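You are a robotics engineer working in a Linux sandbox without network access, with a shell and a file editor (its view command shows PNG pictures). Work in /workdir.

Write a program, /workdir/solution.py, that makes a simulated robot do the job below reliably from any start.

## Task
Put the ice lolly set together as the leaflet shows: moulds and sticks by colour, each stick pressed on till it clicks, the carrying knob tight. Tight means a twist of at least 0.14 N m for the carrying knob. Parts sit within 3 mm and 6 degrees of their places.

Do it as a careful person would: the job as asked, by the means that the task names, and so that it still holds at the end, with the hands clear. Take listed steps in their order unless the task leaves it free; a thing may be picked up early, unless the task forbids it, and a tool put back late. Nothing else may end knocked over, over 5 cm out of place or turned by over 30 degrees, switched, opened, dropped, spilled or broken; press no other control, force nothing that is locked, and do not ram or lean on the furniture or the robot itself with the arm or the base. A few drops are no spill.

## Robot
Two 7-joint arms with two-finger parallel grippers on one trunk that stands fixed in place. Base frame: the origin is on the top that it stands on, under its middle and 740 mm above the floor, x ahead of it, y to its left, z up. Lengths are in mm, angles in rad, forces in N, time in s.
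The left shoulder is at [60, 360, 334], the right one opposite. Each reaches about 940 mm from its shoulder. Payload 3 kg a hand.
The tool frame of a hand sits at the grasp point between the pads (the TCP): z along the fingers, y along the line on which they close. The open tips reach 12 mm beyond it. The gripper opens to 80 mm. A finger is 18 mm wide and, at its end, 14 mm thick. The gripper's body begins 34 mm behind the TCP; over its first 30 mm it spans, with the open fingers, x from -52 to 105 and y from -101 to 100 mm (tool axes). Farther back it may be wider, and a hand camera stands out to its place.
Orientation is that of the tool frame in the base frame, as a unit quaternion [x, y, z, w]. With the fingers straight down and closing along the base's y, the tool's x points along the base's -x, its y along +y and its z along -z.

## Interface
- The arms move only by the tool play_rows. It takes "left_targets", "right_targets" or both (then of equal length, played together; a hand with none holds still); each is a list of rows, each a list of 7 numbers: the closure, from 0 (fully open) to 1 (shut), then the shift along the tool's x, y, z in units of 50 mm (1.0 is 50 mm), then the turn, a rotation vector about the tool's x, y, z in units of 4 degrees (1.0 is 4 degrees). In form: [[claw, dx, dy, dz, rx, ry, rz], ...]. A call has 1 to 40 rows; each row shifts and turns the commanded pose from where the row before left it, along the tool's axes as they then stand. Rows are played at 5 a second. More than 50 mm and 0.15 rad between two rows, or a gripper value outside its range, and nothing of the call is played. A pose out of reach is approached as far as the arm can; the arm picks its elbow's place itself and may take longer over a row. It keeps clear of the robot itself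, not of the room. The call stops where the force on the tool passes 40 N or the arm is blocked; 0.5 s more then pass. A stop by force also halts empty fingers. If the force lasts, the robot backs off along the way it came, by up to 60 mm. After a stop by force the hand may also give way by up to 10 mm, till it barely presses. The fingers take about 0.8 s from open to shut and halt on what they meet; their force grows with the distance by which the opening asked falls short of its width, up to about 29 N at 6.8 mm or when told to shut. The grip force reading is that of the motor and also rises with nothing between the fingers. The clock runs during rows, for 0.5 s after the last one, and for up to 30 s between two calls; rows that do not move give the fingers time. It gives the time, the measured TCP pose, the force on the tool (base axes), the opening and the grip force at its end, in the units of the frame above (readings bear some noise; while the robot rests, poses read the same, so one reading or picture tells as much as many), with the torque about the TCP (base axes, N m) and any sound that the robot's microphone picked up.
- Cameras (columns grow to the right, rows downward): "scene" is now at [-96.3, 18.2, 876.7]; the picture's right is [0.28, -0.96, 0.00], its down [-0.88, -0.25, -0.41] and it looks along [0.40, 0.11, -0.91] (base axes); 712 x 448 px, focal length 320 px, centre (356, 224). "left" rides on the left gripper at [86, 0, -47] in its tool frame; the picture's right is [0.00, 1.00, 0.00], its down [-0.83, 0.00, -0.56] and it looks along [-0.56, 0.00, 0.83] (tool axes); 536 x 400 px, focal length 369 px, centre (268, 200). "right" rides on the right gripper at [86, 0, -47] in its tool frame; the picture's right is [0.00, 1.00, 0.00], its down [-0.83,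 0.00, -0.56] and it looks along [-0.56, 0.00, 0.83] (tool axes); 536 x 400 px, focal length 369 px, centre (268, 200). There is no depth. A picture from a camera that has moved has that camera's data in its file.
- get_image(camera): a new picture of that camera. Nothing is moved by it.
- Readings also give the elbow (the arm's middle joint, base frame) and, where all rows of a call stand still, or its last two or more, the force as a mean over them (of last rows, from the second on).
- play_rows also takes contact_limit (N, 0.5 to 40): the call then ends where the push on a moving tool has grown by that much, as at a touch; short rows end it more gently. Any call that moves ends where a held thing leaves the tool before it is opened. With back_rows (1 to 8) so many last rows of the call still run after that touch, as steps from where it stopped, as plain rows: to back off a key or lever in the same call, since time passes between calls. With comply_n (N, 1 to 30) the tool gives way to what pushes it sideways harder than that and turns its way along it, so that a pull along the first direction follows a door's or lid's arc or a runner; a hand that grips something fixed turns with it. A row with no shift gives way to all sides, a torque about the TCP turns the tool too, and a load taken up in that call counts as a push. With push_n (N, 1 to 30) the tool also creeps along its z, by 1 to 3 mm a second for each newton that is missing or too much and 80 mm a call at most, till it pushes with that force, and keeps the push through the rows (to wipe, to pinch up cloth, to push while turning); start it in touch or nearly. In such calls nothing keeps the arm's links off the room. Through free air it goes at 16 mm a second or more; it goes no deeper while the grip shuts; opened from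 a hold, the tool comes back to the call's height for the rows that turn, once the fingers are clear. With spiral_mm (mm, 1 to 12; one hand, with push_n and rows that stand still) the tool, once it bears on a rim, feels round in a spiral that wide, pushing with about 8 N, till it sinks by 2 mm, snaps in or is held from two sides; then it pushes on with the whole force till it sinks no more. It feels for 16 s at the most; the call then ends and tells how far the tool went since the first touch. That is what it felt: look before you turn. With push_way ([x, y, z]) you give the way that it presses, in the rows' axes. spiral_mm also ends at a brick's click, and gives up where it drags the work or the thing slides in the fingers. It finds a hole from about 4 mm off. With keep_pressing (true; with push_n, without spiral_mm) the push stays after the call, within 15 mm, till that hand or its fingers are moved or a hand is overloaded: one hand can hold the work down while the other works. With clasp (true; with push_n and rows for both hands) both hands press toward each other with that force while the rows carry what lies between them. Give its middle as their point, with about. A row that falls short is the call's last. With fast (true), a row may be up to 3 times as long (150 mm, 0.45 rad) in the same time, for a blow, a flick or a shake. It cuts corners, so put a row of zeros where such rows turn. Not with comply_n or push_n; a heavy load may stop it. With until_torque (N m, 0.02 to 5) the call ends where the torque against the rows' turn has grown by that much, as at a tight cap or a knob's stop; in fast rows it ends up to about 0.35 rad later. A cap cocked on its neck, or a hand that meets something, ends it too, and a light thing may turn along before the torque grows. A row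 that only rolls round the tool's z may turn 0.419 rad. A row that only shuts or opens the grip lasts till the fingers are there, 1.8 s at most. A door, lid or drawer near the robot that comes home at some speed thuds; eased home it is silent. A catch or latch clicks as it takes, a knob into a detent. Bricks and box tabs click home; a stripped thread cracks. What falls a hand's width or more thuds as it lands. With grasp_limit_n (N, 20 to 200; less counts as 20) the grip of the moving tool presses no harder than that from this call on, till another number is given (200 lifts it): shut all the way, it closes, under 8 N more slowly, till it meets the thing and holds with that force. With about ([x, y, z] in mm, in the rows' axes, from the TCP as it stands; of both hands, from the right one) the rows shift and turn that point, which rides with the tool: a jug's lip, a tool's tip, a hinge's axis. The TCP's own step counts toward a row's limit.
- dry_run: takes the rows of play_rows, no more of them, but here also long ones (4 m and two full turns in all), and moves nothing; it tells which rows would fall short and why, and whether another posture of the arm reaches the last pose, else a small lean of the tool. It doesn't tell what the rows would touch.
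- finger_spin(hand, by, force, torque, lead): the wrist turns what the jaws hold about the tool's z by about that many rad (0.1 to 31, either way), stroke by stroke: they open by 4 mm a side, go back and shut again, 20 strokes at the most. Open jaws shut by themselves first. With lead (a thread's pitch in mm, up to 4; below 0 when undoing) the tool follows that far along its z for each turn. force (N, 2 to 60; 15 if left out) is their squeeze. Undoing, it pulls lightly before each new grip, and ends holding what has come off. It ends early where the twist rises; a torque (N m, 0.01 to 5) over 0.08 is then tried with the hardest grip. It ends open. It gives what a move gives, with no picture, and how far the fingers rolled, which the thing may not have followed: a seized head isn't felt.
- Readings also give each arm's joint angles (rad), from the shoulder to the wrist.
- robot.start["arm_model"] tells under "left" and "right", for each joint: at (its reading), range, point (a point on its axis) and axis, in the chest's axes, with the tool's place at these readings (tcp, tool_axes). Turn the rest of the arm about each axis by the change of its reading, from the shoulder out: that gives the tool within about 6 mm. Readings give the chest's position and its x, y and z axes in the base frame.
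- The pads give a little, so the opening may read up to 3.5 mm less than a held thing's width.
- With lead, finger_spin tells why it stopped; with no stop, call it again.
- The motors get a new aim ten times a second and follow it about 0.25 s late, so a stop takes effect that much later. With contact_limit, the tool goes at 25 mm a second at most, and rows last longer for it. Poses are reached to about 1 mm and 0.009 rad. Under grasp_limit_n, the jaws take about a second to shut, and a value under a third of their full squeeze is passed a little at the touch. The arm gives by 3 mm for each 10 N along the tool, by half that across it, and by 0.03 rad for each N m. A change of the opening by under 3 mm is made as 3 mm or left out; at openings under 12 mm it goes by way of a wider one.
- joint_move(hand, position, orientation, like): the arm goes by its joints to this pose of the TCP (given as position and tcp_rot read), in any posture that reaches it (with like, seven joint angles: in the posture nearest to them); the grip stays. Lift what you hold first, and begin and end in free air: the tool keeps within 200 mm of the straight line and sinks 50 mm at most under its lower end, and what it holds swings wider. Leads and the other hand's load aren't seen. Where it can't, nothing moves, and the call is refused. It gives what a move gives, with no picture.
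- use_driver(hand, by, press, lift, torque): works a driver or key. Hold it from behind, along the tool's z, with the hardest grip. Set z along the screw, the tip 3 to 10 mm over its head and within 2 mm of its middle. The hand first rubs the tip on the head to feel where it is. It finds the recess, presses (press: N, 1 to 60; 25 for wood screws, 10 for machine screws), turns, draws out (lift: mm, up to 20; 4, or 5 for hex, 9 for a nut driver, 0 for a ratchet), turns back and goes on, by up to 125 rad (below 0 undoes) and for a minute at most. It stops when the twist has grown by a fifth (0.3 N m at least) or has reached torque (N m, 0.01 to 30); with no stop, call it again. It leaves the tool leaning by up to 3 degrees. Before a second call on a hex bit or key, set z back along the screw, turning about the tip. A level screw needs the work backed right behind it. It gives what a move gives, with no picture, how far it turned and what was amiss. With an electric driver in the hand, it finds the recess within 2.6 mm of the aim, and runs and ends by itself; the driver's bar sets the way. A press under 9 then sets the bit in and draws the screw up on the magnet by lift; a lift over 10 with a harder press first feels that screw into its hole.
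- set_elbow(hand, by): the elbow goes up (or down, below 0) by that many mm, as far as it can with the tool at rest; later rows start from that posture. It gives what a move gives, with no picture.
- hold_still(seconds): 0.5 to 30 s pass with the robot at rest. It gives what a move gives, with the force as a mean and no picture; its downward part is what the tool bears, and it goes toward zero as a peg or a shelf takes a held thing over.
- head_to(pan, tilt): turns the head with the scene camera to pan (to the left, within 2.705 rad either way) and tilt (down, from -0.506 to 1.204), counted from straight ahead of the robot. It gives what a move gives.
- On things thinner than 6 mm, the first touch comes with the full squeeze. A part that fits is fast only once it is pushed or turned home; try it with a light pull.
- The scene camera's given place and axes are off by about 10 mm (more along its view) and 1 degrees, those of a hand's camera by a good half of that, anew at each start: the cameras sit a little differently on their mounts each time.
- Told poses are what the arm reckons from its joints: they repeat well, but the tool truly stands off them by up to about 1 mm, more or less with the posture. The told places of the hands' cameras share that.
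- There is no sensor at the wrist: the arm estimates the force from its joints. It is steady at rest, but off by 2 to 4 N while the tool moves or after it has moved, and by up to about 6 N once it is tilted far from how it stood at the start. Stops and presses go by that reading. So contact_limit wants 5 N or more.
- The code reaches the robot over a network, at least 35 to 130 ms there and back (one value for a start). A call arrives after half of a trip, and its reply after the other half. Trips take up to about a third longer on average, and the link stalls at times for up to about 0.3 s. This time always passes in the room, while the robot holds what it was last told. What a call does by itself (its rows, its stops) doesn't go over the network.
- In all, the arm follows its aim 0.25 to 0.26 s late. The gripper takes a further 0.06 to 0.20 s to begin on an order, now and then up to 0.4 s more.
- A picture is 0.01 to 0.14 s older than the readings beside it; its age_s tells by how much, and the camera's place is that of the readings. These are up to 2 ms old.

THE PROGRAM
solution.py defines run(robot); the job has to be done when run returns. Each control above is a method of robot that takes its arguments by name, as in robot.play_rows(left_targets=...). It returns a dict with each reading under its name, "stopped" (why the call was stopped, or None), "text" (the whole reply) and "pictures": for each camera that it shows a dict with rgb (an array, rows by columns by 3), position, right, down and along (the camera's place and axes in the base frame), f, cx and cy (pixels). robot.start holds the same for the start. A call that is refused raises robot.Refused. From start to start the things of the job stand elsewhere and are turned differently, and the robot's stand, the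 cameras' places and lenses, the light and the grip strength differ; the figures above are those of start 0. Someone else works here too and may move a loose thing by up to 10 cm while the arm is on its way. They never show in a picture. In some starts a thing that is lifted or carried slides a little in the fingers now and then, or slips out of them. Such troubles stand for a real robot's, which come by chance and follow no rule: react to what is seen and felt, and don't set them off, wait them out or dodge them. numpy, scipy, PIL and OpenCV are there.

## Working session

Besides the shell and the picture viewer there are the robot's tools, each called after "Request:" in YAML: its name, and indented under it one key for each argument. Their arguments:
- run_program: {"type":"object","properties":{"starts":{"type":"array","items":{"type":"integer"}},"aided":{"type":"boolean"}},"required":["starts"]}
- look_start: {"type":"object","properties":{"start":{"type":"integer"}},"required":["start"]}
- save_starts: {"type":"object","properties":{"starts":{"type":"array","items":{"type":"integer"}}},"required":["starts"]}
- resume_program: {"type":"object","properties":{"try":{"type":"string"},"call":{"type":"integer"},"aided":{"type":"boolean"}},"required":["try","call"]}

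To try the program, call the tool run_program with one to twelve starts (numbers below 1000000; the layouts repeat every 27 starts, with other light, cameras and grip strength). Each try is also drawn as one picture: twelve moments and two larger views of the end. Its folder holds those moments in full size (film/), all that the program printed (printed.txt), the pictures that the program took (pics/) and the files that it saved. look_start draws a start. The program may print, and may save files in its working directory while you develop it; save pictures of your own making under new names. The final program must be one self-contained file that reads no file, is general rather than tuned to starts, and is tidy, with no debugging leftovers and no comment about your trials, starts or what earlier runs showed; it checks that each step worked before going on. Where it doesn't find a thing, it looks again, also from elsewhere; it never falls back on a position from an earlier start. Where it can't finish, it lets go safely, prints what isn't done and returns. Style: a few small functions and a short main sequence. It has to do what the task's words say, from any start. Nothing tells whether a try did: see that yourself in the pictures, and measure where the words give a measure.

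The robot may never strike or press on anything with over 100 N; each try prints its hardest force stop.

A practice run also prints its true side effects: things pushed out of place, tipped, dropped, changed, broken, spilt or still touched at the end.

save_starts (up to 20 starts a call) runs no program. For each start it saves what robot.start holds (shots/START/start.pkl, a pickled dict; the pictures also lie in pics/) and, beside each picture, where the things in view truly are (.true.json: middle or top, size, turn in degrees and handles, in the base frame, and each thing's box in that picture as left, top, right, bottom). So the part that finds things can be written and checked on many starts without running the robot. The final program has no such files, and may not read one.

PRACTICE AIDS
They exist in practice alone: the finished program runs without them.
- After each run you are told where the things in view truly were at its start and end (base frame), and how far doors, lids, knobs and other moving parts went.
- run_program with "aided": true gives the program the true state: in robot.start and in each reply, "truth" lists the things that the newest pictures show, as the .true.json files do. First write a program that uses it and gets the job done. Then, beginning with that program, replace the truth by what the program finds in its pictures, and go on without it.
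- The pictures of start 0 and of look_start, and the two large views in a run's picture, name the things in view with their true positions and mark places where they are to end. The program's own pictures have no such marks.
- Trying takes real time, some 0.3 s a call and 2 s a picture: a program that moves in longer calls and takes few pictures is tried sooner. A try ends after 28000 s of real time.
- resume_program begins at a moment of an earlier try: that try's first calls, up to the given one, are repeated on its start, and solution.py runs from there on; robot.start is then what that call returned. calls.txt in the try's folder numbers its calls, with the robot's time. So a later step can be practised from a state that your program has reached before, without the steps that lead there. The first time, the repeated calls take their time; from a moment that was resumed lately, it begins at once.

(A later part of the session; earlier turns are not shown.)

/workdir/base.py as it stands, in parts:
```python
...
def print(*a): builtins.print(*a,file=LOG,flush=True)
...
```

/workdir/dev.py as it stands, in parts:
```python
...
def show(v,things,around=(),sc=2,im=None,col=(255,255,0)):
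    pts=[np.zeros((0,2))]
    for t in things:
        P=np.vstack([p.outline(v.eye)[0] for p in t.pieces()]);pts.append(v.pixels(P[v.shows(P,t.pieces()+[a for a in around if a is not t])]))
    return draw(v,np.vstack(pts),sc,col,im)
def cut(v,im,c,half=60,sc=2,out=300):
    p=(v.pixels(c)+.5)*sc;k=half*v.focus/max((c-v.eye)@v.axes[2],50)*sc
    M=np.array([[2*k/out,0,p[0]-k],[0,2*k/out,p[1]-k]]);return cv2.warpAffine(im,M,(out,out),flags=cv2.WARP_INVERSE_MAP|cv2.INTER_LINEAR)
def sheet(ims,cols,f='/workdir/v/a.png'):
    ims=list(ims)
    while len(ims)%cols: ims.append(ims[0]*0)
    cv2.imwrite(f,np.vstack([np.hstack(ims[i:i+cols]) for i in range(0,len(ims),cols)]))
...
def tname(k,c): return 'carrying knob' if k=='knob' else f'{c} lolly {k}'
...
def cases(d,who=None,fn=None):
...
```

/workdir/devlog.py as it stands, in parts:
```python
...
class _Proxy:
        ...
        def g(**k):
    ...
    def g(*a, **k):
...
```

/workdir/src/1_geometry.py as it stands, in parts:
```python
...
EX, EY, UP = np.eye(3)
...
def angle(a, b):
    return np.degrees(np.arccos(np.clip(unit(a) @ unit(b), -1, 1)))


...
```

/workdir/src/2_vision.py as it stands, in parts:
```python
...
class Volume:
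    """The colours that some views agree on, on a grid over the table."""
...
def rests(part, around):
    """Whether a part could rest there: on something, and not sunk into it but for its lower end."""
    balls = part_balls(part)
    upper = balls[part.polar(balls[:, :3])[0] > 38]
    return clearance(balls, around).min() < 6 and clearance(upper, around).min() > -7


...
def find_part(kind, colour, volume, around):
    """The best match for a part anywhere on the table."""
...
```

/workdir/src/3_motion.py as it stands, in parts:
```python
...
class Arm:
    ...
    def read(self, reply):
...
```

```bash
cd /workdir; grep -n -A60 "advance ======== ('knob'" runs/037_start65/log.txt | grep -v find_block | head -70 | cut -c1-200
```

```text
191:[400   605] advance ======== ('knob', 'grey')
192-[411   622] see_again -> carrying knob mid [509.3 370.3  24.8] tilt 99.7 | err [-1.7  0.3  0.8] true tilt 100 score 0.59 
193-[411   622] choose_grasp -> left h22 pitch -97.5 d4 open 35 cost 9.5 z [ -0.3  -0.4 -10. ] (3s)
194-[416   632] see_again -> carrying knob mid [509.1 370.4  25.1] tilt 100.1 | err [-1.9  0.4  1.1] true tilt 100 score 0.52 
195-[419   636] close_on -> gap 17.1 at [491.2 365.3  32.9] q [-0.   0.4  0.   2.6  0.1  0.3  0.1] 
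196-[420   638]     play_rows left {} [490.3 364.9 143. ] gap 0.0 F [-1.3  1.2 -0.5] stopped in row 5 (left hand): the held thing left the tool; the commanded pose is now the measured one 
197-[420   638] !! start_part the carrying knob slipped out of the fingers
201-[447   671] take_stock -> missing [] stand [277.7 118.6   0. ] 87.8 | err [-1.3  0.6] -0.2  (4s)
202:[447   671] advance ======== ('knob', 'grey')
203-[447   671] choose_grasp -> right h75 pitch -15 d0 open 56 cost 2.8 z [ 2.8  1.4 -9.5] 
204-[451   680] !! see_again the carrying knob is not where it was
208-[479   715] take_stock -> missing [] stand [277.9 118.5   0. ] 87.8 | err [-1.1  0.5] -0.2 
209-      carrying knob [478.1 365.3  47.9] 10 (5s)
210:[479   715] advance ======== ('knob', 'grey')
211-[490   735] !! see_again the carrying knob is not where it was
215-[518   769] take_stock -> missing [] stand [277.9 118.7   0. ] 87.8 | err [-1.1  0.7] -0.2 
216-      carrying knob [477.5 364.5  47.2] 8 (4s)
217:[518   769] advance ======== ('knob', 'grey')
218-[529   788] !! see_again the carrying knob is not where it was
222-[557   822] take_stock -> missing [] stand [277.9 118.4   0. ] 87.8 | err [-1.1  0.4] -0.2 
223-      carrying knob [477.2 364.8  46.8] 8 (5s)
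224:[557   822] advance ======== ('knob', 'grey')
225-[568   842] !! see_again the carrying knob is not where it was
229-[596   875] take_stock -> missing [('knob', 'grey')] stand [277.8 118.5   0. ] 87.8 | err [-1.2  0.5] -0.2  (4s)
233-[625   915] take_stock -> missing [('knob', 'grey')] stand [277.9 119.    0. ] 87.7 | err [-1.1  1. ] -0.3  (8s)
234:[625   915] advance ======== ('knob', 'grey')
235-[625   915] !! advance the carrying knob is nowhere to be seen
239-[649   950] take_stock -> missing [('knob', 'grey')] stand [277.7 118.5   0. ] 87.8 | err [-1.3  0.5] -0.2  (5s)
243-[678   992] take_stock -> missing [('knob', 'grey')] stand [277.9 119.    0. ] 87.7 | err [-1.1  1. ] -0.3  (8s)
244:[678   992] advance ======== ('knob', 'grey')
245-[678   992] !! advance the carrying knob is nowhere to be seen
249-[702  1027] take_stock -> missing [('knob', 'grey')] stand [277.9 118.7   0. ] 87.8 | err [-1.1  0.7] -0.2  (4s)
253-[731  1068] take_stock -> missing [('knob', 'grey')] stand [278. 119.   0.] 87.7 | err [-1.  1.] -0.3  (8s)
254:[731  1068] advance ======== ('knob', 'grey')
255-[731  1068] !! advance the carrying knob is nowhere to be seen
259-[755  1104] take_stock -> missing [] stand [277.9 118.6   0. ] 87.8 | err [-1.1  0.6] -0.2  (5s)
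260:[755  1104] advance ======== ('knob', 'grey')
261-[755  1104] choose_grasp -> left h75 pitch -15 d0 open 56 cost 3.6 z [-1.5 -0.2 -9.9] 
262-[763  1122] !! see_again the carrying knob is not where it was
266-[791  1157] take_stock -> missing [] stand [277.8 118.6   0. ] 87.8 | err [-1.2  0.6] -0.2 
267-      carrying knob [477.3 363.8  46.3] 9 (4s)
268:[791  1157] advance ======== ('knob', 'grey')
269-[802  1176] !! see_again the carrying knob is not where it was
273-[830  1211] take_stock -> missing [] stand [277.9 118.7   0. ] 87.8 | err [-1.1  0.7] -0.2  (5s)
274:[830  1211] advance ======== ('knob', 'grey')
275-[830  1211] choose_grasp -> right h75 pitch 15 d0 open 56 cost 3.9 z [ 3.7  0.9 -9.2] 
276-[835  1224] !! see_again the carrying knob is not where it was
280-[864  1262] take_stock -> missing [('knob', 'grey')] stand [277.8 118.7   0. ] 87.8 | err [-1.2  0.7] -0.2  (4s)
284-[893  1304] take_stock -> missing [('knob', 'grey')] stand [277.9 119.1   0. ] 87.7 | err [-1.1  1.1] -0.3  (7s)
285:[893  1304] advance ======== ('knob', 'grey')
286-[893  1304] !! advance the carrying knob is nowhere to be seen
290-[917  1337] take_stock -> missing [] stand [277.8 118.5   0. ] 87.8 | err [-1.2  0.5] -0.2 
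291-      carrying knob [478.2 363.1  45.3] 10 (5s)
292:[917  1337] advance ======== ('knob', 'grey')
293-[928  1357] !! see_again the carrying knob is not where it was
297-[956  1393] take_stock -> missing [('knob', 'grey')] stand [278.  118.6   0. ] 87.8 | err [-1.   0.6] -0.2  (5s)
301-[985  1431] take_stock -> missing [('knob', 'grey')] stand [278.1 119.    0. ] 87.7 | err [-0.9  1. ] -0.3  (9s)
302:[985  1431] advance ======== ('knob', 'grey')
303-[985  1431] !! advance the carrying knob is nowhere to be seen
307-[1009  1467] take_stock -> missing [] stand [277.9 118.6   0. ] 87.8 | err [-1.1  0.6] -0.2 
308-      carrying knob [478.1 365.7  47. ] 10 (4s)
309:[1009  1467] advance ======== ('knob', 'grey')
310-[1020  1487] !! see_again the carrying knob is not where it was
311-[1025  1495] end, cpu 166
```

```bash
cd /workdir; grep -v find_block runs/037_start63/log.txt | sed -n '1,125p' | cut -c1-190
```

```text
[ 24    30] calibrate -> left [-4.   4.1 -6.6  0.3  0.1  0.2] stand [196.2  31.    0. ] 92.5 | err [ 0.2 -1. ] 0.5 
[ 51    66] calibrate -> right [-0.2  3.1 -1.1  0.1  0.5 -0.2] stand [195.9  31.6   0. ] 92.3 | err [-0.1 -0.4] 0.3 
[ 51    66] take_stock -> missing [] stand [196.   31.3   0. ] 92.4 | err [ 0.  -0.7] 0.4 
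      carrying knob [343.4 350.1  32.1] 83
      white stick [ 337.  -334.5   45.4] 9 (11s)
[ 51    66] advance ======== ('mould', 'blue')
[ 51    66] choose_grasp -> right h66 pitch -30 d0 open 55 cost 4.5 z [-4.   3.1 -8.6] (3s)
[ 55    84] see_again -> blue mould mid [291.2 220.1  41.2] tilt 0.0 | err [-0.8  0.1 -0.8] true tilt 0 score 0.60 
[ 58    88] close_on -> gap 37.1 at [290.8 219.7  70.2] q [ 0.8  0.6  0.3  2.   0.6  0.6 -1.9] 
[ 62    93] see_held -> held [32.4 -0.2 56.7] [-29.5   0.6 -49.1] scores 0.56 0.59 blue mould mid [142.8  -2.1 188.6] tilt 0.8 | err [-2.2 -1.1 -0.4] true tilt 1 
[ 62    93] !! see_stand the stand is not where it was
[ 64    98] see_held -> held [32.3 -0.7 56.5] [-30.    0.9 -48.8] scores 0.55 0.53 blue mould mid [143.3  -1.8  86.2] tilt 0.9 | err [-2.7 -0.8  0.2] true tilt 1 
[ 64    98] see_stand -> [196.5  31.6   0. ] 92.4 | err [ 0.5 -0.4] 0.4 edges 0.57 
[ 66   100]     play_rows right {'contact_limit': 9} [145.1  -1.   96.5] gap 37.1 F [-3.9 -1.6  2.4] stopped in row 4 (right hand): the force on the tool changed by as much as was asked; the
[ 67   102]     play_rows right {'push_n': 8} [146.   -0.8  92.5] gap 37.1 F [-4.8 -1.6  4.7]  
[ 67   102] press -> False foot z 27.5 
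[ 68   121]     play_rows right {'push_n': 9, 'spiral_mm': 3} [144.   -4.   75.3] gap 35.9 F [-0.7 -0.2 14.7]  
[ 68   121]        {'t': 121.4, 'the right tool went since the first touch': [-1.5, -3.2, -1.9]}
[ 68   121] press -> True foot z 10.3 
[ 71   125] see_stand -> [197.7  30.1  -0. ] 93.6 | err [-0.3 -0.9] -0.4 edges 0.63 
[ 71   125] check_seat -> True score 0.56 blue mould mid [145.9  -4.6  50.5] tilt 0.0 | err [-0.1 -0.6  0.5] true tilt 0 
[ 71   125] advance ======== ('mould', 'green')
[ 71   125] choose_grasp -> right h66 pitch -30 d0 open 55 cost 5.2 z [-3.2  3.8 -8.7] (4s)
[ 74   131] see_again -> green mould mid [211.7 212.8  41.6] tilt 0.0 | err [-1.3  0.8 -0.4] true tilt 0 score 0.59 
[ 77   136] close_on -> gap 36.0 at [212.4 213.1  70.2] q [ 0.9  0.6  0.4  2.1  0.9  0.3 -1.9] 
[ 78   138]     play_rows right {} [211.5 212.4 180.3] gap 18.1 F [-3.4 -1.4  3.1] stopped in row 5 (right hand): the held thing left the tool; the commanded pose is now the measured one 
[ 78   138] !! start_part the green mould slipped out of the fingers
[105   172] take_stock -> missing [] stand [197.6  29.8   0. ] 93.6 | err [-0.4 -1.2] -0.4 
      carrying knob [345.  356.   31.7] 81
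      green mould [240.1 231.8  33. ] 82
      white stick [ 336.6 -334.4   45.3] 10 (10s)
[105   172] advance ======== ('mould', 'green')
[112   190] see_again -> green mould mid [240.2 231.6  34. ] tilt 80.2 | err [ 0.2 -0.4  1. ] true tilt 81 score 0.62 
[112   190] choose_grasp -> right h16 pitch -90.0 d7 open 42 cost 10.0 z [-0.   2.  -9.8] (3s)
[118   201] see_again -> green mould mid [240.4 231.5  33.3] tilt 81.3 | err [ 0.4 -0.5  0.3] true tilt 81 score 0.65 
[121   205] close_on -> gap 22.8 at [229.5 212.   37. ] q [ 1.   0.6  0.2  2.1 -0.2  0.2  0.4] 
[122   207] hand_over right
[133   223] close_on -> gap 36.7 at [326.2   2.2 388.2] q [ 0.7 -0.6  0.1  2.7  1.1  0.6 -0.4] 
[138   230] hand_over -> score 0.42 green mould mid [327.5 -18.6 368.8] tilt 46.9 | err [0.5 0.4 0.8] true tilt 46 
[140   234]    REFUSED joint_move left [182.  63. 180.] [-0.5  0.5  1.7  2.5 -0.5  1.4 -0.2] from [-0.2 -0.2  1.1  2.6 -0.3  1.1 -0.1] it found no way there; nothing
[140   234]    REFUSED joint_move left [182.  63. 180.] [-0.5  0.5  1.7  2.5 -0.5  1.4 -0.2] from [-0.2 -0.2  1.1  2.6 -0.3  1.1 -0.1] it found no way there; nothing
[145   241] see_held -> held [ 0.   0.7 65.6] [ -0.   -0.2 -57.3] scores 0.54 0.54 green mould mid [141.4  56.8 188. ] tilt 0.2 | err [-0.6 -1.2  1. ] true tilt 1 
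[145   241] see_stand -> [197.6  30.2   0.5] 93.7 | err [-0.4 -0.8] -0.3 edges 0.70 
[147   247] see_held -> held [ 0.1  0.5 65.5] [ -0.   -0.1 -57.3] scores 0.50 0.50 green mould mid [142.2  57.2  88.5] tilt 0.2 | err [ 0.2 -0.8  1.5] true tilt 0 
[147   247] see_stand -> [197.6  30.1   0.3] 93.6 | err [-0.4 -0.9] -0.4 edges 0.76 
[150   252]     play_rows left {'push_n': 8} [141.2  57.1  78. ] gap 35.9 F [-0.3 -3.1 -0.5]  
[150   252] press -> True foot z 12.5 
[153   255] see_stand -> [197.9  30.4   0.8] 93.7 | err [-0.1 -0.6] 0.7 edges 0.70 
[153   255] check_seat -> True score 0.62 green mould mid [142.5  57.8  49.4] tilt 0.8 | err [-0.5 -1.2 -0.6] true tilt 0 
[153   255] advance ======== ('mould', 'purple')
[153   255] choose_grasp -> right h66 pitch -15 d0 open 55 cost 3.5 z [-2.   1.6 -9.7] 
[162   270] see_again -> purple mould mid [278.8 358.9  41.8] tilt 0.0 | err [-0.2 -0.1 -0.2] true tilt 0 score 0.55 
[165   275] close_on -> gap 37.2 at [279.8 358.8  70.4] q [ 1.1  0.9  0.2  1.4  0.1  0.8 -1.3] 
[166   277]     play_rows right {} [279.8 358.7 172.2] gap 0.0 F [-3.6  0.   1.5] stopped in row 5 (right hand): the held thing left the tool; the commanded pose is now the measured one 
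[166   277] !! start_part the purple mould slipped out of the fingers
[193   312] take_stock -> missing [] stand [197.7  30.    0. ] 93.3 | err [-0.3 -1. ] 0.3 
      carrying knob [345.  355.9  31.4] 81
      purple mould [237.  408.7  42.8] 46 (11s)
[193   312] advance ======== ('mould', 'purple')
[201   334] !! see_again the purple mould is not where it was
[229   370] take_stock -> missing [] stand [197.6  29.9   0. ] 93.4 | err [-0.4 -1.1] 0.4 
      carrying knob [345.  356.1  31.8] 81
      white stick [ 336.5 -334.8   44.9] 9
      purple mould [237.2 408.9  43.7] 46 (12s)
[229   370] advance ======== ('mould', 'purple')
[237   393] !! see_again the purple mould is not where it was
[265   432] take_stock -> missing [] stand [197.8  30.1   0. ] 93.4 | err [-0.2 -0.9] 0.4 
      carrying knob [344.9 356.   31.2] 81
      white stick [ 336.5 -334.5   45.1] 9
      purple mould [237.  408.6  43.6] 46 (12s)
[265   432] advance ======== ('mould', 'purple')
[273   456] !! see_again the purple mould is not where it was
[301   493] take_stock -> missing [] stand [197.8  30.1   0. ] 93.4 | err [-0.2 -0.9] 0.4 
      carrying knob [344.9 356.   31.5] 81
      white stick [ 336.4 -334.5   45.3] 9
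      purple mould [237.4 408.2  44.8] 45 (12s)
[301   493] advance ======== ('mould', 'purple')
[309   516] !! see_again the purple mould is not where it was
[337   552] take_stock -> missing [] stand [197.8  30.    0. ] 93.4 | err [-0.2 -1. ] 0.4 
      carrying knob [345.  355.8  31.8] 80
      white stick [ 336.5 -334.3   44.7] 11
      purple mould [237.1 408.4  43.5] 46 (10s)
[337   552] advance ======== ('mould', 'purple')
[345   573] !! see_again the purple mould is not where it was
[373   609] take_stock -> missing [] stand [197.9  30.2   0. ] 93.4 | err [-0.1 -0.8] 0.4 
      carrying knob [344.8 355.9  32. ] 81
      purple mould [237.5 408.4  44.9] 45 (10s)
[373   609] advance ======== ('mould', 'purple')
[381   630] !! see_again the purple mould is not where it was
[409   666] take_stock -> missing [] stand [197.8  30.    0. ] 93.4 | err [-0.2 -1. ] 0.4 
      carrying knob [344.9 356.1  31.6] 81
      purple mould [237.3 408.5  44.4] 45 (10s)
[409   666] advance ======== ('mould', 'purple')
[417   686] !! see_again the purple mould is not where it was
[445   724] take_stock -> missing [] stand [197.7  30.    0. ] 93.4 | err [-0.3 -1. ] 0.4 
      carrying knob [344.9 355.8  31.4] 81
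      white stick [ 336.6 -334.6   45.7] 8
      purple mould [237.8 407.7  45.6] 44 (10s)
[445   724] advance ======== ('mould', 'purple')
[453   745] !! see_again the purple mould is not where it was
[481   782] take_stock -> missing [] stand [197.7  30.    0. ] 93.4 | err [-0.3 -1. ] 0.4 
      purple mould [232.9 415.4  27.2] 105
      carrying knob [344.9 355.8  31.8] 81 (10s)
[481   782] advance ======== ('mould', 'purple')
[489   802] see_again -> purple mould mid [231.9 415.2  24.2] tilt 98.3 | err [-0.1 -0.8  0.2] true tilt 98 score 0.62 
[489   802] choose_grasp -> left h66 pitch -45 d0 open 55 cost 7.4 z [-0.9 -8.  -6. ] 
[498   818] see_again -> purple mould mid [232.1 415.8  24.3] tilt 98.5 | err [ 0.1 -0.2  0.3] true tilt 98 score 0.54 
[501   824] close_on -> gap 35.9 at [236.  444.1  19.9] q [-0.9  0.4  0.1  2.8  0.6  0.9 -0. ] 
[505   831]    DETOUR left 0.3 cpu 0.0 [ 0.1 -0.   0.4  2.3  0.5  1.6 -1.9] [ 0.3  0.   0.7  2.1  0.5  1.7 -2.6] like [ 1.   0.  -0.   2.1  0.5  1.7 -2.6]
[508   834] see_held -> held [46.8  1.1 46.8] [-40.3  -0.4 -40.7] scores 0.54 0.54 purple mould mid [200.8 -32.8 187.3] tilt 0.8 | err [-0.2 -0.8  0.3] true tilt 1 
[508   834] see_stand -> [198.7  29.    0.3] 92.9 | err [ 0.7 -2. ] -0.1 edges 0.51 
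[510   839] see_held -> held [46.7  0.3 46.9] [-40.2   0.  -40.8] scores 0.55 0.60 purple mould mid [201.4 -32.1  87.1] tilt 0.4 | err [ 0.4 -0.1  0.1] true tilt 0 
[510   839] see_stand -> [199.3  29.4   0.1] 93.5 | err [ 1.3 -1.6] 0.5 edges 0.50 
[512   842]     play_rows left {'contact_limit': 9} [202.  -31.6  98. ] gap 35.9 F [1.2 2.  0.5] stopped in row 4 (left hand): the force on the tool changed by as much as was asked; the comm
[513   844]     play_rows left {'push_n': 8} [202.2 -31.   90.9] gap 35.9 F [1.1 2.8 1.2]  
[513   844] press -> False foot z 24.7 
[514   851]     play_rows left {'push_n': 9, 'spiral_mm': 3} [202.1 -33.8  78.9] gap 35.9 F [1.9 2.8 1.3] stopped in row 8 (left hand): it sank and bears again, or is held from two sides; th
[514   851]        {'t': 851.2, 'the left tool went since the first touch': [0.0, -2.7, 0.2]}
[514   851] press -> True foot z 12.7 
[517   854] see_stand -> [199.8  27.9   0.2] 93.2 | err [ 1.8 -1.1] 0.2 edges 0.58 
[517   854] check_seat -> True score 0.43 purple mould mid [203.4 -33.1  50.9] tilt 0.6 | err [ 1.4 -1.1  0.9] true tilt 0 
[517   854] advance ======== ('mould', 'yellow')
[517   854] choose_grasp -> right h66 pitch -30 d0 open 55 cost 5.5 z [-4.7 -0.9 -8.8] 
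[527   871] see_again -> yellow mould mid [198.7 350.8  41.7] tilt 0.0 | err [-1.3 -1.2 -0.3] true tilt 0 score 0.61 
[530   876] close_on -> gap 37.6 at [199.  350.5  70.8] q [ 1.1  1.1  0.3  1.1  0.2  1.2 -2.1] 
```

View /workdir/runs/037_start65/film.png

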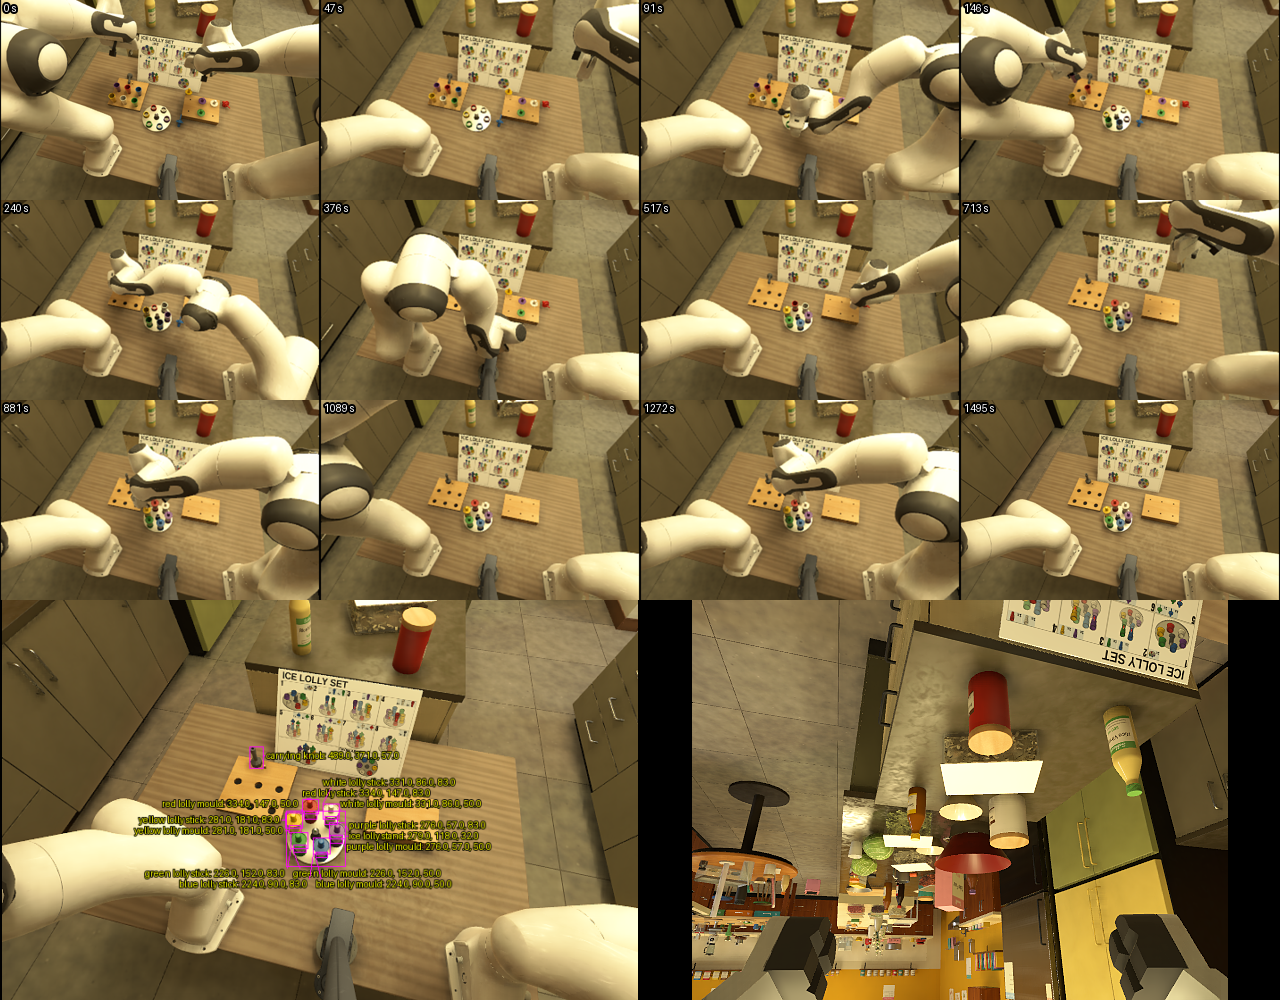

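```bash
cd /workdir; cat dev.py showcases.py; ls runs/037_start65/pics | wc -l; ls runs/037_start65/pics | sed -n '150,175p' | tr '\n' ' '
```

```text
import json,glob,cv2,pickle,time,sys,numpy as np
np.set_printoptions(linewidth=200,precision=2,suppress=True)
for f in ('1_geometry','2_vision'): exec(compile(open(f'/workdir/src/{f}.py').read(),f,'exec'))
def draw(v,pts,sc=2,col=(255,255,0),im=None):
    if im is None: im=cv2.resize(np.clip(v.tone[:,:,::-1],0,255).astype(np.uint8),None,fx=sc,fy=sc,interpolation=cv2.INTER_CUBIC)
    for p in pts:
        if np.abs(p).max()<5000: cv2.circle(im,tuple(np.round(((p+.5)*sc-.5)*8).astype(int).tolist()),8,col,-1,cv2.LINE_AA,3)
    return im
def show(v,things,around=(),sc=2,im=None,col=(255,255,0)):
    pts=[np.zeros((0,2))]
    for t in things:
        P=np.vstack([p.outline(v.eye)[0] for p in t.pieces()]);pts.append(v.pixels(P[v.shows(P,t.pieces()+[a for a in around if a is not t])]))
    return draw(v,np.vstack(pts),sc,col,im)
def cut(v,im,c,half=60,sc=2,out=300):
    p=(v.pixels(c)+.5)*sc;k=half*v.focus/max((c-v.eye)@v.axes[2],50)*sc
    M=np.array([[2*k/out,0,p[0]-k],[0,2*k/out,p[1]-k]]);return cv2.warpAffine(im,M,(out,out),flags=cv2.WARP_INVERSE_MAP|cv2.INTER_LINEAR)
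def sheet(ims,cols,f='/workdir/v/a.png'):
    ims=list(ims)
    while len(ims)%cols: ims.append(ims[0]*0)
    cv2.imwrite(f,np.vstack([np.hstack(ims[i:i+cols]) for i in range(0,len(ims),cols)]))
def dataset(d):
    D=pickle.load(open(f'/workdir/runs/{d}/data.pkl','rb'));cams={'left':Camera(),'right':Camera()};V=[]
    for p in D['pics']:
        if p['cam']=='scene': continue
        v=View(p,cams[p['cam']],carried(hand_balls(p['gap'])[:120],p['tcp'],p['rot']));v.tag,v.cam,v.pic=p['tag'],p['cam'],p;V.append(v)
    return V,D['truth']
SETS=['014_start%d'%s for s in (0,38,45,22,53,15)]
def calibrated(d):
    V,T=dataset(d);t=T['ice lolly stand'];S={}
    for cam in('left','right'):
        s=Stand(np.array(t['centre'])*[1,1,0.],t['yaw'])
        S[cam],q=refine(s,[v for v in V if v.cam==cam and v.tag in('stand','survey')],[6,6,0,0,0,4],camera_spread=[5,5,5,.6,.6,.6],reaches=(24,8,4,3))
    for v in V: v.settle()
    return V,T,S
def tname(k,c): return 'carrying knob' if k=='knob' else f'{c} lolly {k}'
ALL=[(k,c) for k in('mould','stick') for c in SOCKET_ORDER]+[('knob','grey')]
def tblocks(T):
    B=[]
    for n,k in(('mould holder',)*2,('stick holder',)*2,('ice lolly set leaflet','leaflet')):
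        if n in T: B.append(Block(k,np.array(T[n]['centre'])*[1,1,0.],T[n]['yaw']+90))
    return B
def residuals(piece,v,around,acc):
    P,W=piece.outline(v.eye);m=v.shows(P,around)
    if m.sum()<3: return
    P,W=P[m],W[m];px=v.pixels(P);n=unit(v.pixels(P+.1*W)-px)@[[0,1],[-1,0]]
    h,r=piece.polar(P);rad=unit(P-piece.foot-h[:,None]*piece.axis)
    jh=((v.pixels(P+.1*piece.axis)-px)*n).sum(1)*10;jr=((v.pixels(P+.1*rad)-px)*n).sum(1)*10
    o,c=v.edges_across(px,n,4);c=c*np.exp(-.5*(o/2.)**2);k=c.argmax(1);i=np.arange(len(k))
    for a in i:
        rim=abs(W[a]@piece.axis)<1e-6
        key=(piece.kind,'rim',round(h[a],1),round(r[a],1)) if rim else (piece.kind,'side',*PROFILES[piece.kind][np.searchsorted(PROFILES[piece.kind][:,0],h[a])-1])
        acc.setdefault(key,[]).append((jh[a],jr[a],o[a,k[a]],c[a,k[a]]))
def report(acc):
    for key in sorted(acc):
        a=np.array(acc[key]);w=a[:,3].copy()
        if len(a)<20: continue
        for _ in range(6):
            J=a[:,:2];x=np.linalg.solve((J.T*w)@J+np.diag([3 if key[1]=='rim' else 1e6,3]),J.T@(w*a[:,2]));e=a[:,2]-J@x;w=a[:,3]/(1+(e/.8)**2)
        print(key[0],key[1],float(key[2]),float(key[3]),'n',len(a),'clar %.2f'%a[:,3].mean(),'dh,dr',x,'mad %.2f'%np.median(abs(e)))
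def blocks(W,around):
    vol=Volume(W,8);found=[]
    for k in BLOCKS:
        r=vol.search([Block(k,np.zeros(3),y) for y in (range(-20,21,5) if k=='leaflet' else range(-90,90,6))],count=1)
        found.append(refine(r[0][1],[w for w in W if w.tag=='survey'],[6,6,0,0,0,3],around+found,reaches=(12,4))[0])
    return found
def picture(f):
    j=json.load(open(f[:-4]+'.json'));j['rgb']=cv2.imread(f)[:,:,::-1].copy();return j
def cases(d,who=None,fn=None):
    d=glob.glob(f'/workdir/runs/{d}*')[0];P=[f for f in sorted(glob.glob(d+'/pics/*.png'),key=lambda f:int(f.split('/')[-1].split('_')[0])) if '/000_' not in f]
    def un(x):
        if isinstance(x,tuple) and len(x) and isinstance(x[0],str):
            if x[0]=='View':
                v=View(picture(P[x[1]]),Camera(x[2].copy(),x[3],True),x[4].astype(float));v.file=P[x[1]];return v
            if x[0] in('Round','Stand','Block'): return globals()[x[0]](**x[1])
        if isinstance(x,list): return [un(y) for y in x]
        return x
    for c in pickle.load(open(d+'/cases.pkl','rb')):
        if (who is None or c['who'] in who) and (fn is None or c['fn']==fn):
            yield dict(c,a=un(c['a']),k={a:un(b) for a,b in c['k'].items()},r=un(c['r']))
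exec(open('/workdir/dev.py').read())
# showcases.py run who fn [from to]
d,who,fn=sys.argv[1:4];lo,hi=(map(int,sys.argv[4:6]) if len(sys.argv)>4 else (0,9999))
ims=[]
for c in cases(d,who.split(','),fn):
    if not lo<=c['n']<=hi: continue
    g,V=c['a'][:2];around=c['a'][2] if fn=='match' else (c['a'][3] if len(c['a'])>3 else [])
    t,sc=(c['r'][1],c['r'][0]) if fn=='match' else c['r']
    v=V[0];im=show(v,[g],around,col=(0,0,255));im=show(v,[t],around,im=im)
    im=cut(v,im,t.middle,half=50 if fn=='match' else 110,out=400) if len(sys.argv)<7 else cv2.resize(im,(536,400),interpolation=cv2.INTER_AREA)
    cv2.putText(im,f"{c['n']} {c['who']} {sc:.2f}",(3,14),0,.5,(255,255,255),1);ims.append(im)
print(len(ims));sheet(ims[:12],min(4 if len(sys.argv)<7 else 3,len(ims)))
448
302_right.png 304_right.json 304_right.png 312_right.json 312_right.png 317_right.json 317_right.png 325_right.json 325_right.png 327_right.json 327_right.png 333_right.json 333_right.png 336_right.json 336_right.png 344_right.json 344_right.png 346_right.json 346_right.png 352_right.json 352_right.png 354_right.json 354_right.png 357_right.json 357_right.png 361_right.json 
```

```bash
cd /workdir; cat > /tmp/k.py <<'E'
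exec(open('/workdir/dev.py').read())
run,n0,n1=sys.argv[1],int(sys.argv[2]),int(sys.argv[3]); key=tuple(sys.argv[4:6])
S=[c for c in cases(run,['take_stock'],'refine') if c['n']==n0][0]
A=[c for c in cases(run,['see_again'],'match') if c['n']==n1][0]
V=S['a'][1];around=A['a'][2];print(A['truth'].get(tname(*key)))
vol=Volume(V,4,next(t for t in around if t.kind=='leaflet'))
_m=match
def match(g,*a,**k):
    r=_m(g,*a,**k);print('guess',g.middle,round(angle(g.axis,UP)),'->',round(r[0],2),r[1].middle,round(angle(r[1].axis,UP)),rests(r[1],around));return r
sc,p=find_part(*key,vol,around);print(sc,p)
t=A['truth'].get(tname(*key));c=np.array(t['centre'],float)
ims=[cut(v,show(v,[p],around),c,half=70,out=300) for v in V+A['a'][1]]
sheet(ims,4)
E
python /tmp/k.py 037_start65 479 490 knob grey
```

```text
{'name': 'carrying knob', 'centre': [489.0, 371.0, 57.0], 'size': [38.0, 38.0, 82.0], 'yaw': 130.0, 'tilt': 180, 'foot_top_z': [16.0, 98.0]}
guess [328.  408.   40.9] 0 -> 0.14 [327.25 408.66  38.77] 8 True
guess [408.  408.   40.9] 0 -> 0.11 [405.35 406.86  40.23] 9 True
guess [328.  340.   40.9] 0 -> 0.13 [325.21 338.45  38.05] 5 True
guess [480.  364.   44.9] 0 -> 0.29 [478.86 364.77  44.72] 7 True
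guess [408.  340.   40.9] 0 -> 0.09 [410.15 335.21  42.43] 14 True
guess [328.  272.   40.9] 0 -> 0.15 [324.68 268.95  43.37] 5 True
guess [408.  268.   40.9] 0 -> 0.13 [400.54 268.61  45.89] 15 True
guess [232.   60.   40.9] 0 -> 0.17 [236.47  63.12  36.69] 14 False
guess [403.36 408.    41.75] 12 -> 0.09 [403.51 407.66  39.8 ] 14 True
guess [475.36 368.    45.75] 12 -> 0.33 [478.12 365.35  47.88] 10 True
guess [492.  372.   84.9] 180 -> 0.28 [490.96 370.85  78.7 ] 174 False
guess [332.64 340.    41.75] 12 -> 0.1 [334.19 331.49  43.64] 12 True
guess [328.   403.36  41.75] 12 -> 0.14 [325.91 406.54  41.65] 5 True
guess [ 77.55 -24.    83.62] 30 -> 0.19 [ 74.2 -16.6  84.7] 23 False
guess [403.36 340.    41.75] 12 -> 0.09 [410.42 340.04  41.05] 9 True
guess [81.55 16.   83.62] 30 -> 0.19 [79.15 11.7  85.13] 32 False
0.33269170879699117 Round(kind='knob', colour='grey', foot=array([485.54, 366.02,   7.46]), axis=array([-0.18, -0.02,  0.98]))
```

View /workdir/v/a.png

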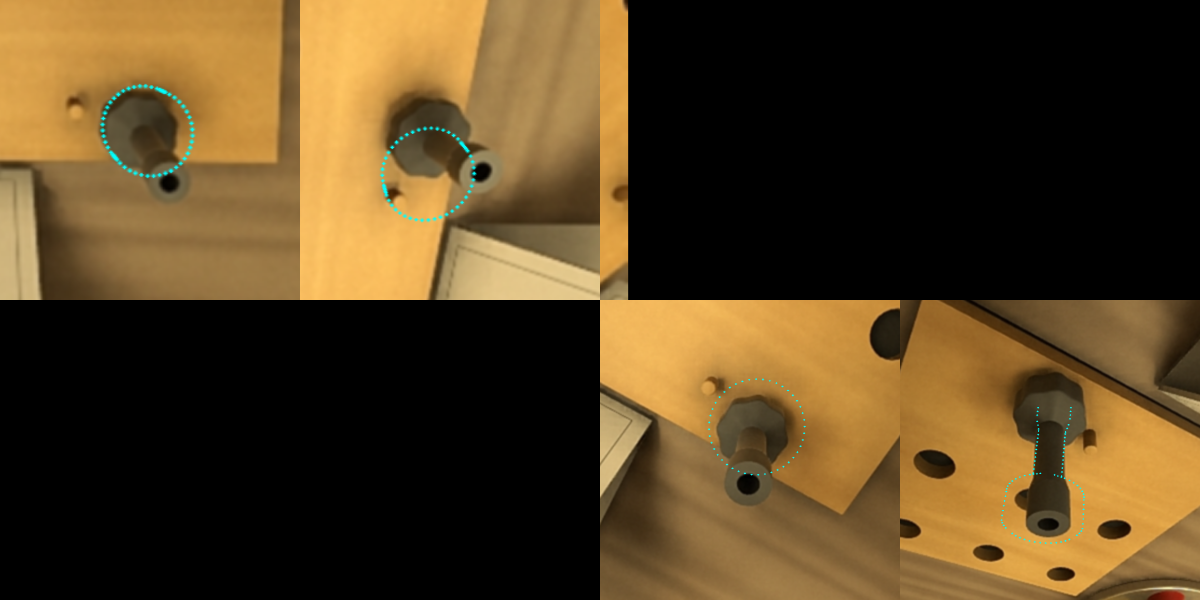

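```bash
cd /workdir; python /tmp/k.py 037_start63 193 201 mould purple
```

```text
{'name': 'purple lolly mould', 'centre': [232.0, 416.0, 24.0], 'size': [38.0, 36.0, 75.0], 'yaw': -19.0, 'tilt': 98, 'foot_top_z': [-7.0, 55.0]}
guess [248.  420.   37.5] 0 -> 0.19 [237.39 420.43  40.22] 21 True
guess [ 344.  -240.    53.5] 0 -> 0.23 [ 343.63 -231.98   45.97] 10 False
guess [248.  392.   37.5] 0 -> 0.12 [234.59 389.11  42.02] 4 True
guess [216.  -56.   37.5] 0 -> 0.12 [209.67 -56.92  36.22] 10 True
guess [ 344.  -196.    53.5] 0 -> 0.11 [ 348.71 -186.17   68.38] 11 True
guess [216.    0.   37.5] 0 -> 0.08 [221.98  -4.31  47.38] 12 True
guess [ 364.  -216.    37.5] 0 -> 0.11 [ 361.12 -216.55   38.71] 5 False
guess [220.  -84.   41.5] 0 -> 0.1 [220.53 -77.14  40.87] 10 True
guess [264.23 415.91  45.83] 30 -> 0.2 [263.32 416.81  46.16] 31 False
guess [231.81 432.16  37.83] 30 -> 0.22 [237.19 435.12  38.58] 29 True
guess [256.12 440.22  37.83] 30 -> 0.19 [248.51 434.36  34.01] 19 True
guess [235.81 411.84  45.83] 30 -> 0.33 [236.99 408.72  42.8 ] 46 True
guess [235.91 411.52  41.22] 100 -> 0.72 [232.84 415.64  26.57] 105 True
0.7234243374243687 Round(kind='mould', colour='purple', foot=array([229.09, 379.54,  36.  ]), axis=array([ 0.1 ,  0.96, -0.25]))
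```

View /workdir/v/a.png

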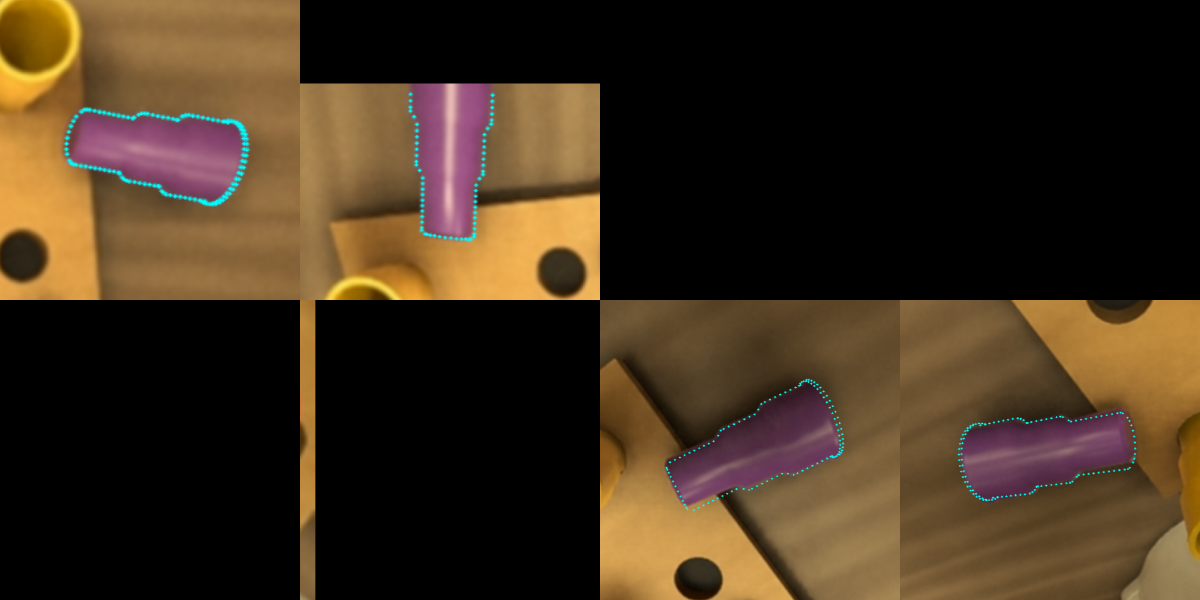

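```bash
cd /workdir; cat > /tmp/k2.py <<'E'
exec(open('/workdir/dev.py').read())
run,n0,n1=sys.argv[1],int(sys.argv[2]),int(sys.argv[3]); key=tuple(sys.argv[4:6])
S=[c for c in cases(run,['take_stock'],'refine') if c['n']==n0][0]
A=[c for c in cases(run,['see_again'],'match') if c['n']==n1][0]
V=S['a'][1];around=A['a'][2]
k=max(i for i,t in enumerate(around) if t.kind=='pin'); around=around[:k]
print([t.kind for t in around])
vol=Volume(V,4,next(t for t in around if t.kind=='leaflet'))
_m=match
def match(g,*a,**k):
    r=_m(g,*a,**k);print('guess',g.middle,round(angle(g.axis,UP)),'->',round(r[0],2),r[1].middle,round(angle(r[1].axis,UP)),rests(r[1],around));return r
sc,p=find_part(*key,vol,around);print(sc,p)
E
python /tmp/k2.py 037_start63 193 201 mould purple;python /tmp/k2.py 037_start63 229 237 mould purple
```

```text
['plate', 'post', 'socket', 'socket', 'socket', 'socket', 'socket', 'socket', 'mould', 'mould', 'leaflet', 'counter', 'mould holder', 'stick holder']
guess [ 344.  -224.    37.5] 0 -> 0.35 [ 345.58 -231.65   32.85] 29 False
guess [248.  420.   37.5] 0 -> 0.19 [237.39 420.43  40.22] 21 True
guess [248.  392.   37.5] 0 -> 0.12 [234.59 389.11  42.02] 4 True
guess [216.  -56.   37.5] 0 -> 0.13 [208.32 -52.63  38.48] 16 True
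guess [ 344.  -196.    53.5] 0 -> 0.1 [ 348.84 -185.75   68.42] 11 True
guess [216.    0.   37.5] 0 -> 0.08 [221.98  -4.31  47.38] 12 True
guess [220.  -84.   41.5] 0 -> 0.1 [221.1  -78.45  40.23] 14 True
guess [224.  -32.   53.5] 0 -> 0.13 [231.99 -30.63  50.33] 17 True
guess [ 339.96 -203.75   37.83] 30 -> 0.28 [ 337.86 -201.99   38.63] 48 False
guess [ 339.96 -232.25   37.83] 30 -> 0.37 [ 344.11 -233.28   34.03] 32 False
guess [ 360.23 -215.91   37.83] 30 -> 0.36 [ 356.97 -218.79   30.86] 34 False
guess [264.23 415.91  45.83] 30 -> 0.2 [263.32 416.81  46.16] 31 False
guess [ 327.75 -224.     37.83] 30 -> 0.38 [ 326.21 -222.07   33.82] 41 False
guess [231.81 432.16  37.83] 30 -> 0.22 [237.19 435.12  38.58] 29 True
guess [256.12 440.22  37.83] 30 -> 0.19 [248.51 434.36  34.01] 19 True
guess [235.81 411.84  45.83] 30 -> 0.33 [236.99 408.72  42.8 ] 46 True
0.32761472842600753 Round(kind='mould', colour='purple', foot=array([224.42, 384.78,  16.82]), axis=array([0.34, 0.64, 0.69]))
['plate', 'post', 'socket', 'socket', 'socket', 'socket', 'socket', 'socket', 'mould', 'mould', 'leaflet', 'counter', 'mould holder', 'stick holder']
guess [ 344.  -224.    37.5] 0 -> 0.33 [ 345.4  -229.83   29.06] 26 False
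guess [248.  424.   37.5] 0 -> 0.18 [240.45 423.5   38.42] 12 True
guess [248.  396.   37.5] 0 -> 0.09 [243.46 391.    42.65] 19 True
guess [216.  -56.   37.5] 0 -> 0.13 [208.34 -54.33  37.73] 16 True
guess [ 344.  -196.    53.5] 0 -> 0.11 [ 344.39 -185.69   67.32] 8 True
guess [216.    0.   37.5] 0 -> 0.08 [224.44  -3.49  46.5 ] 14 True
guess [220.  -88.   41.5] 0 -> 0.1 [224.44 -76.54  39.7 ] 13 True
guess [224.  -32.   53.5] 0 -> 0.14 [231.51 -31.85  50.54] 18 True
guess [ 339.96 -203.75   37.83] 30 -> 0.34 [ 342.35 -203.2    33.86] 37 False
guess [ 339.96 -232.25   37.83] 30 -> 0.36 [ 344.58 -233.74   33.63] 33 False
guess [ 360.23 -224.09   37.83] 30 -> 0.32 [ 357.11 -228.16   35.28] 45 False
guess [260.23 419.91  37.83] 30 -> 0.16 [258.71 414.41  39.5 ] 25 True
guess [256.12 440.22  37.83] 30 -> 0.18 [248.68 434.58  35.06] 19 True
guess [ 327.75 -224.     37.83] 30 -> 0.38 [ 326.02 -221.36   32.29] 41 False
guess [231.81 436.16  37.83] 30 -> 0.24 [236.54 437.77  34.7 ] 29 True
guess [235.81 411.84  45.83] 30 -> 0.32 [237.19 408.91  43.69] 46 True
0.3240369386909865 Round(kind='mould', colour='purple', foot=array([224.85, 384.83,  17.72]), axis=array([0.33, 0.64, 0.69]))
```

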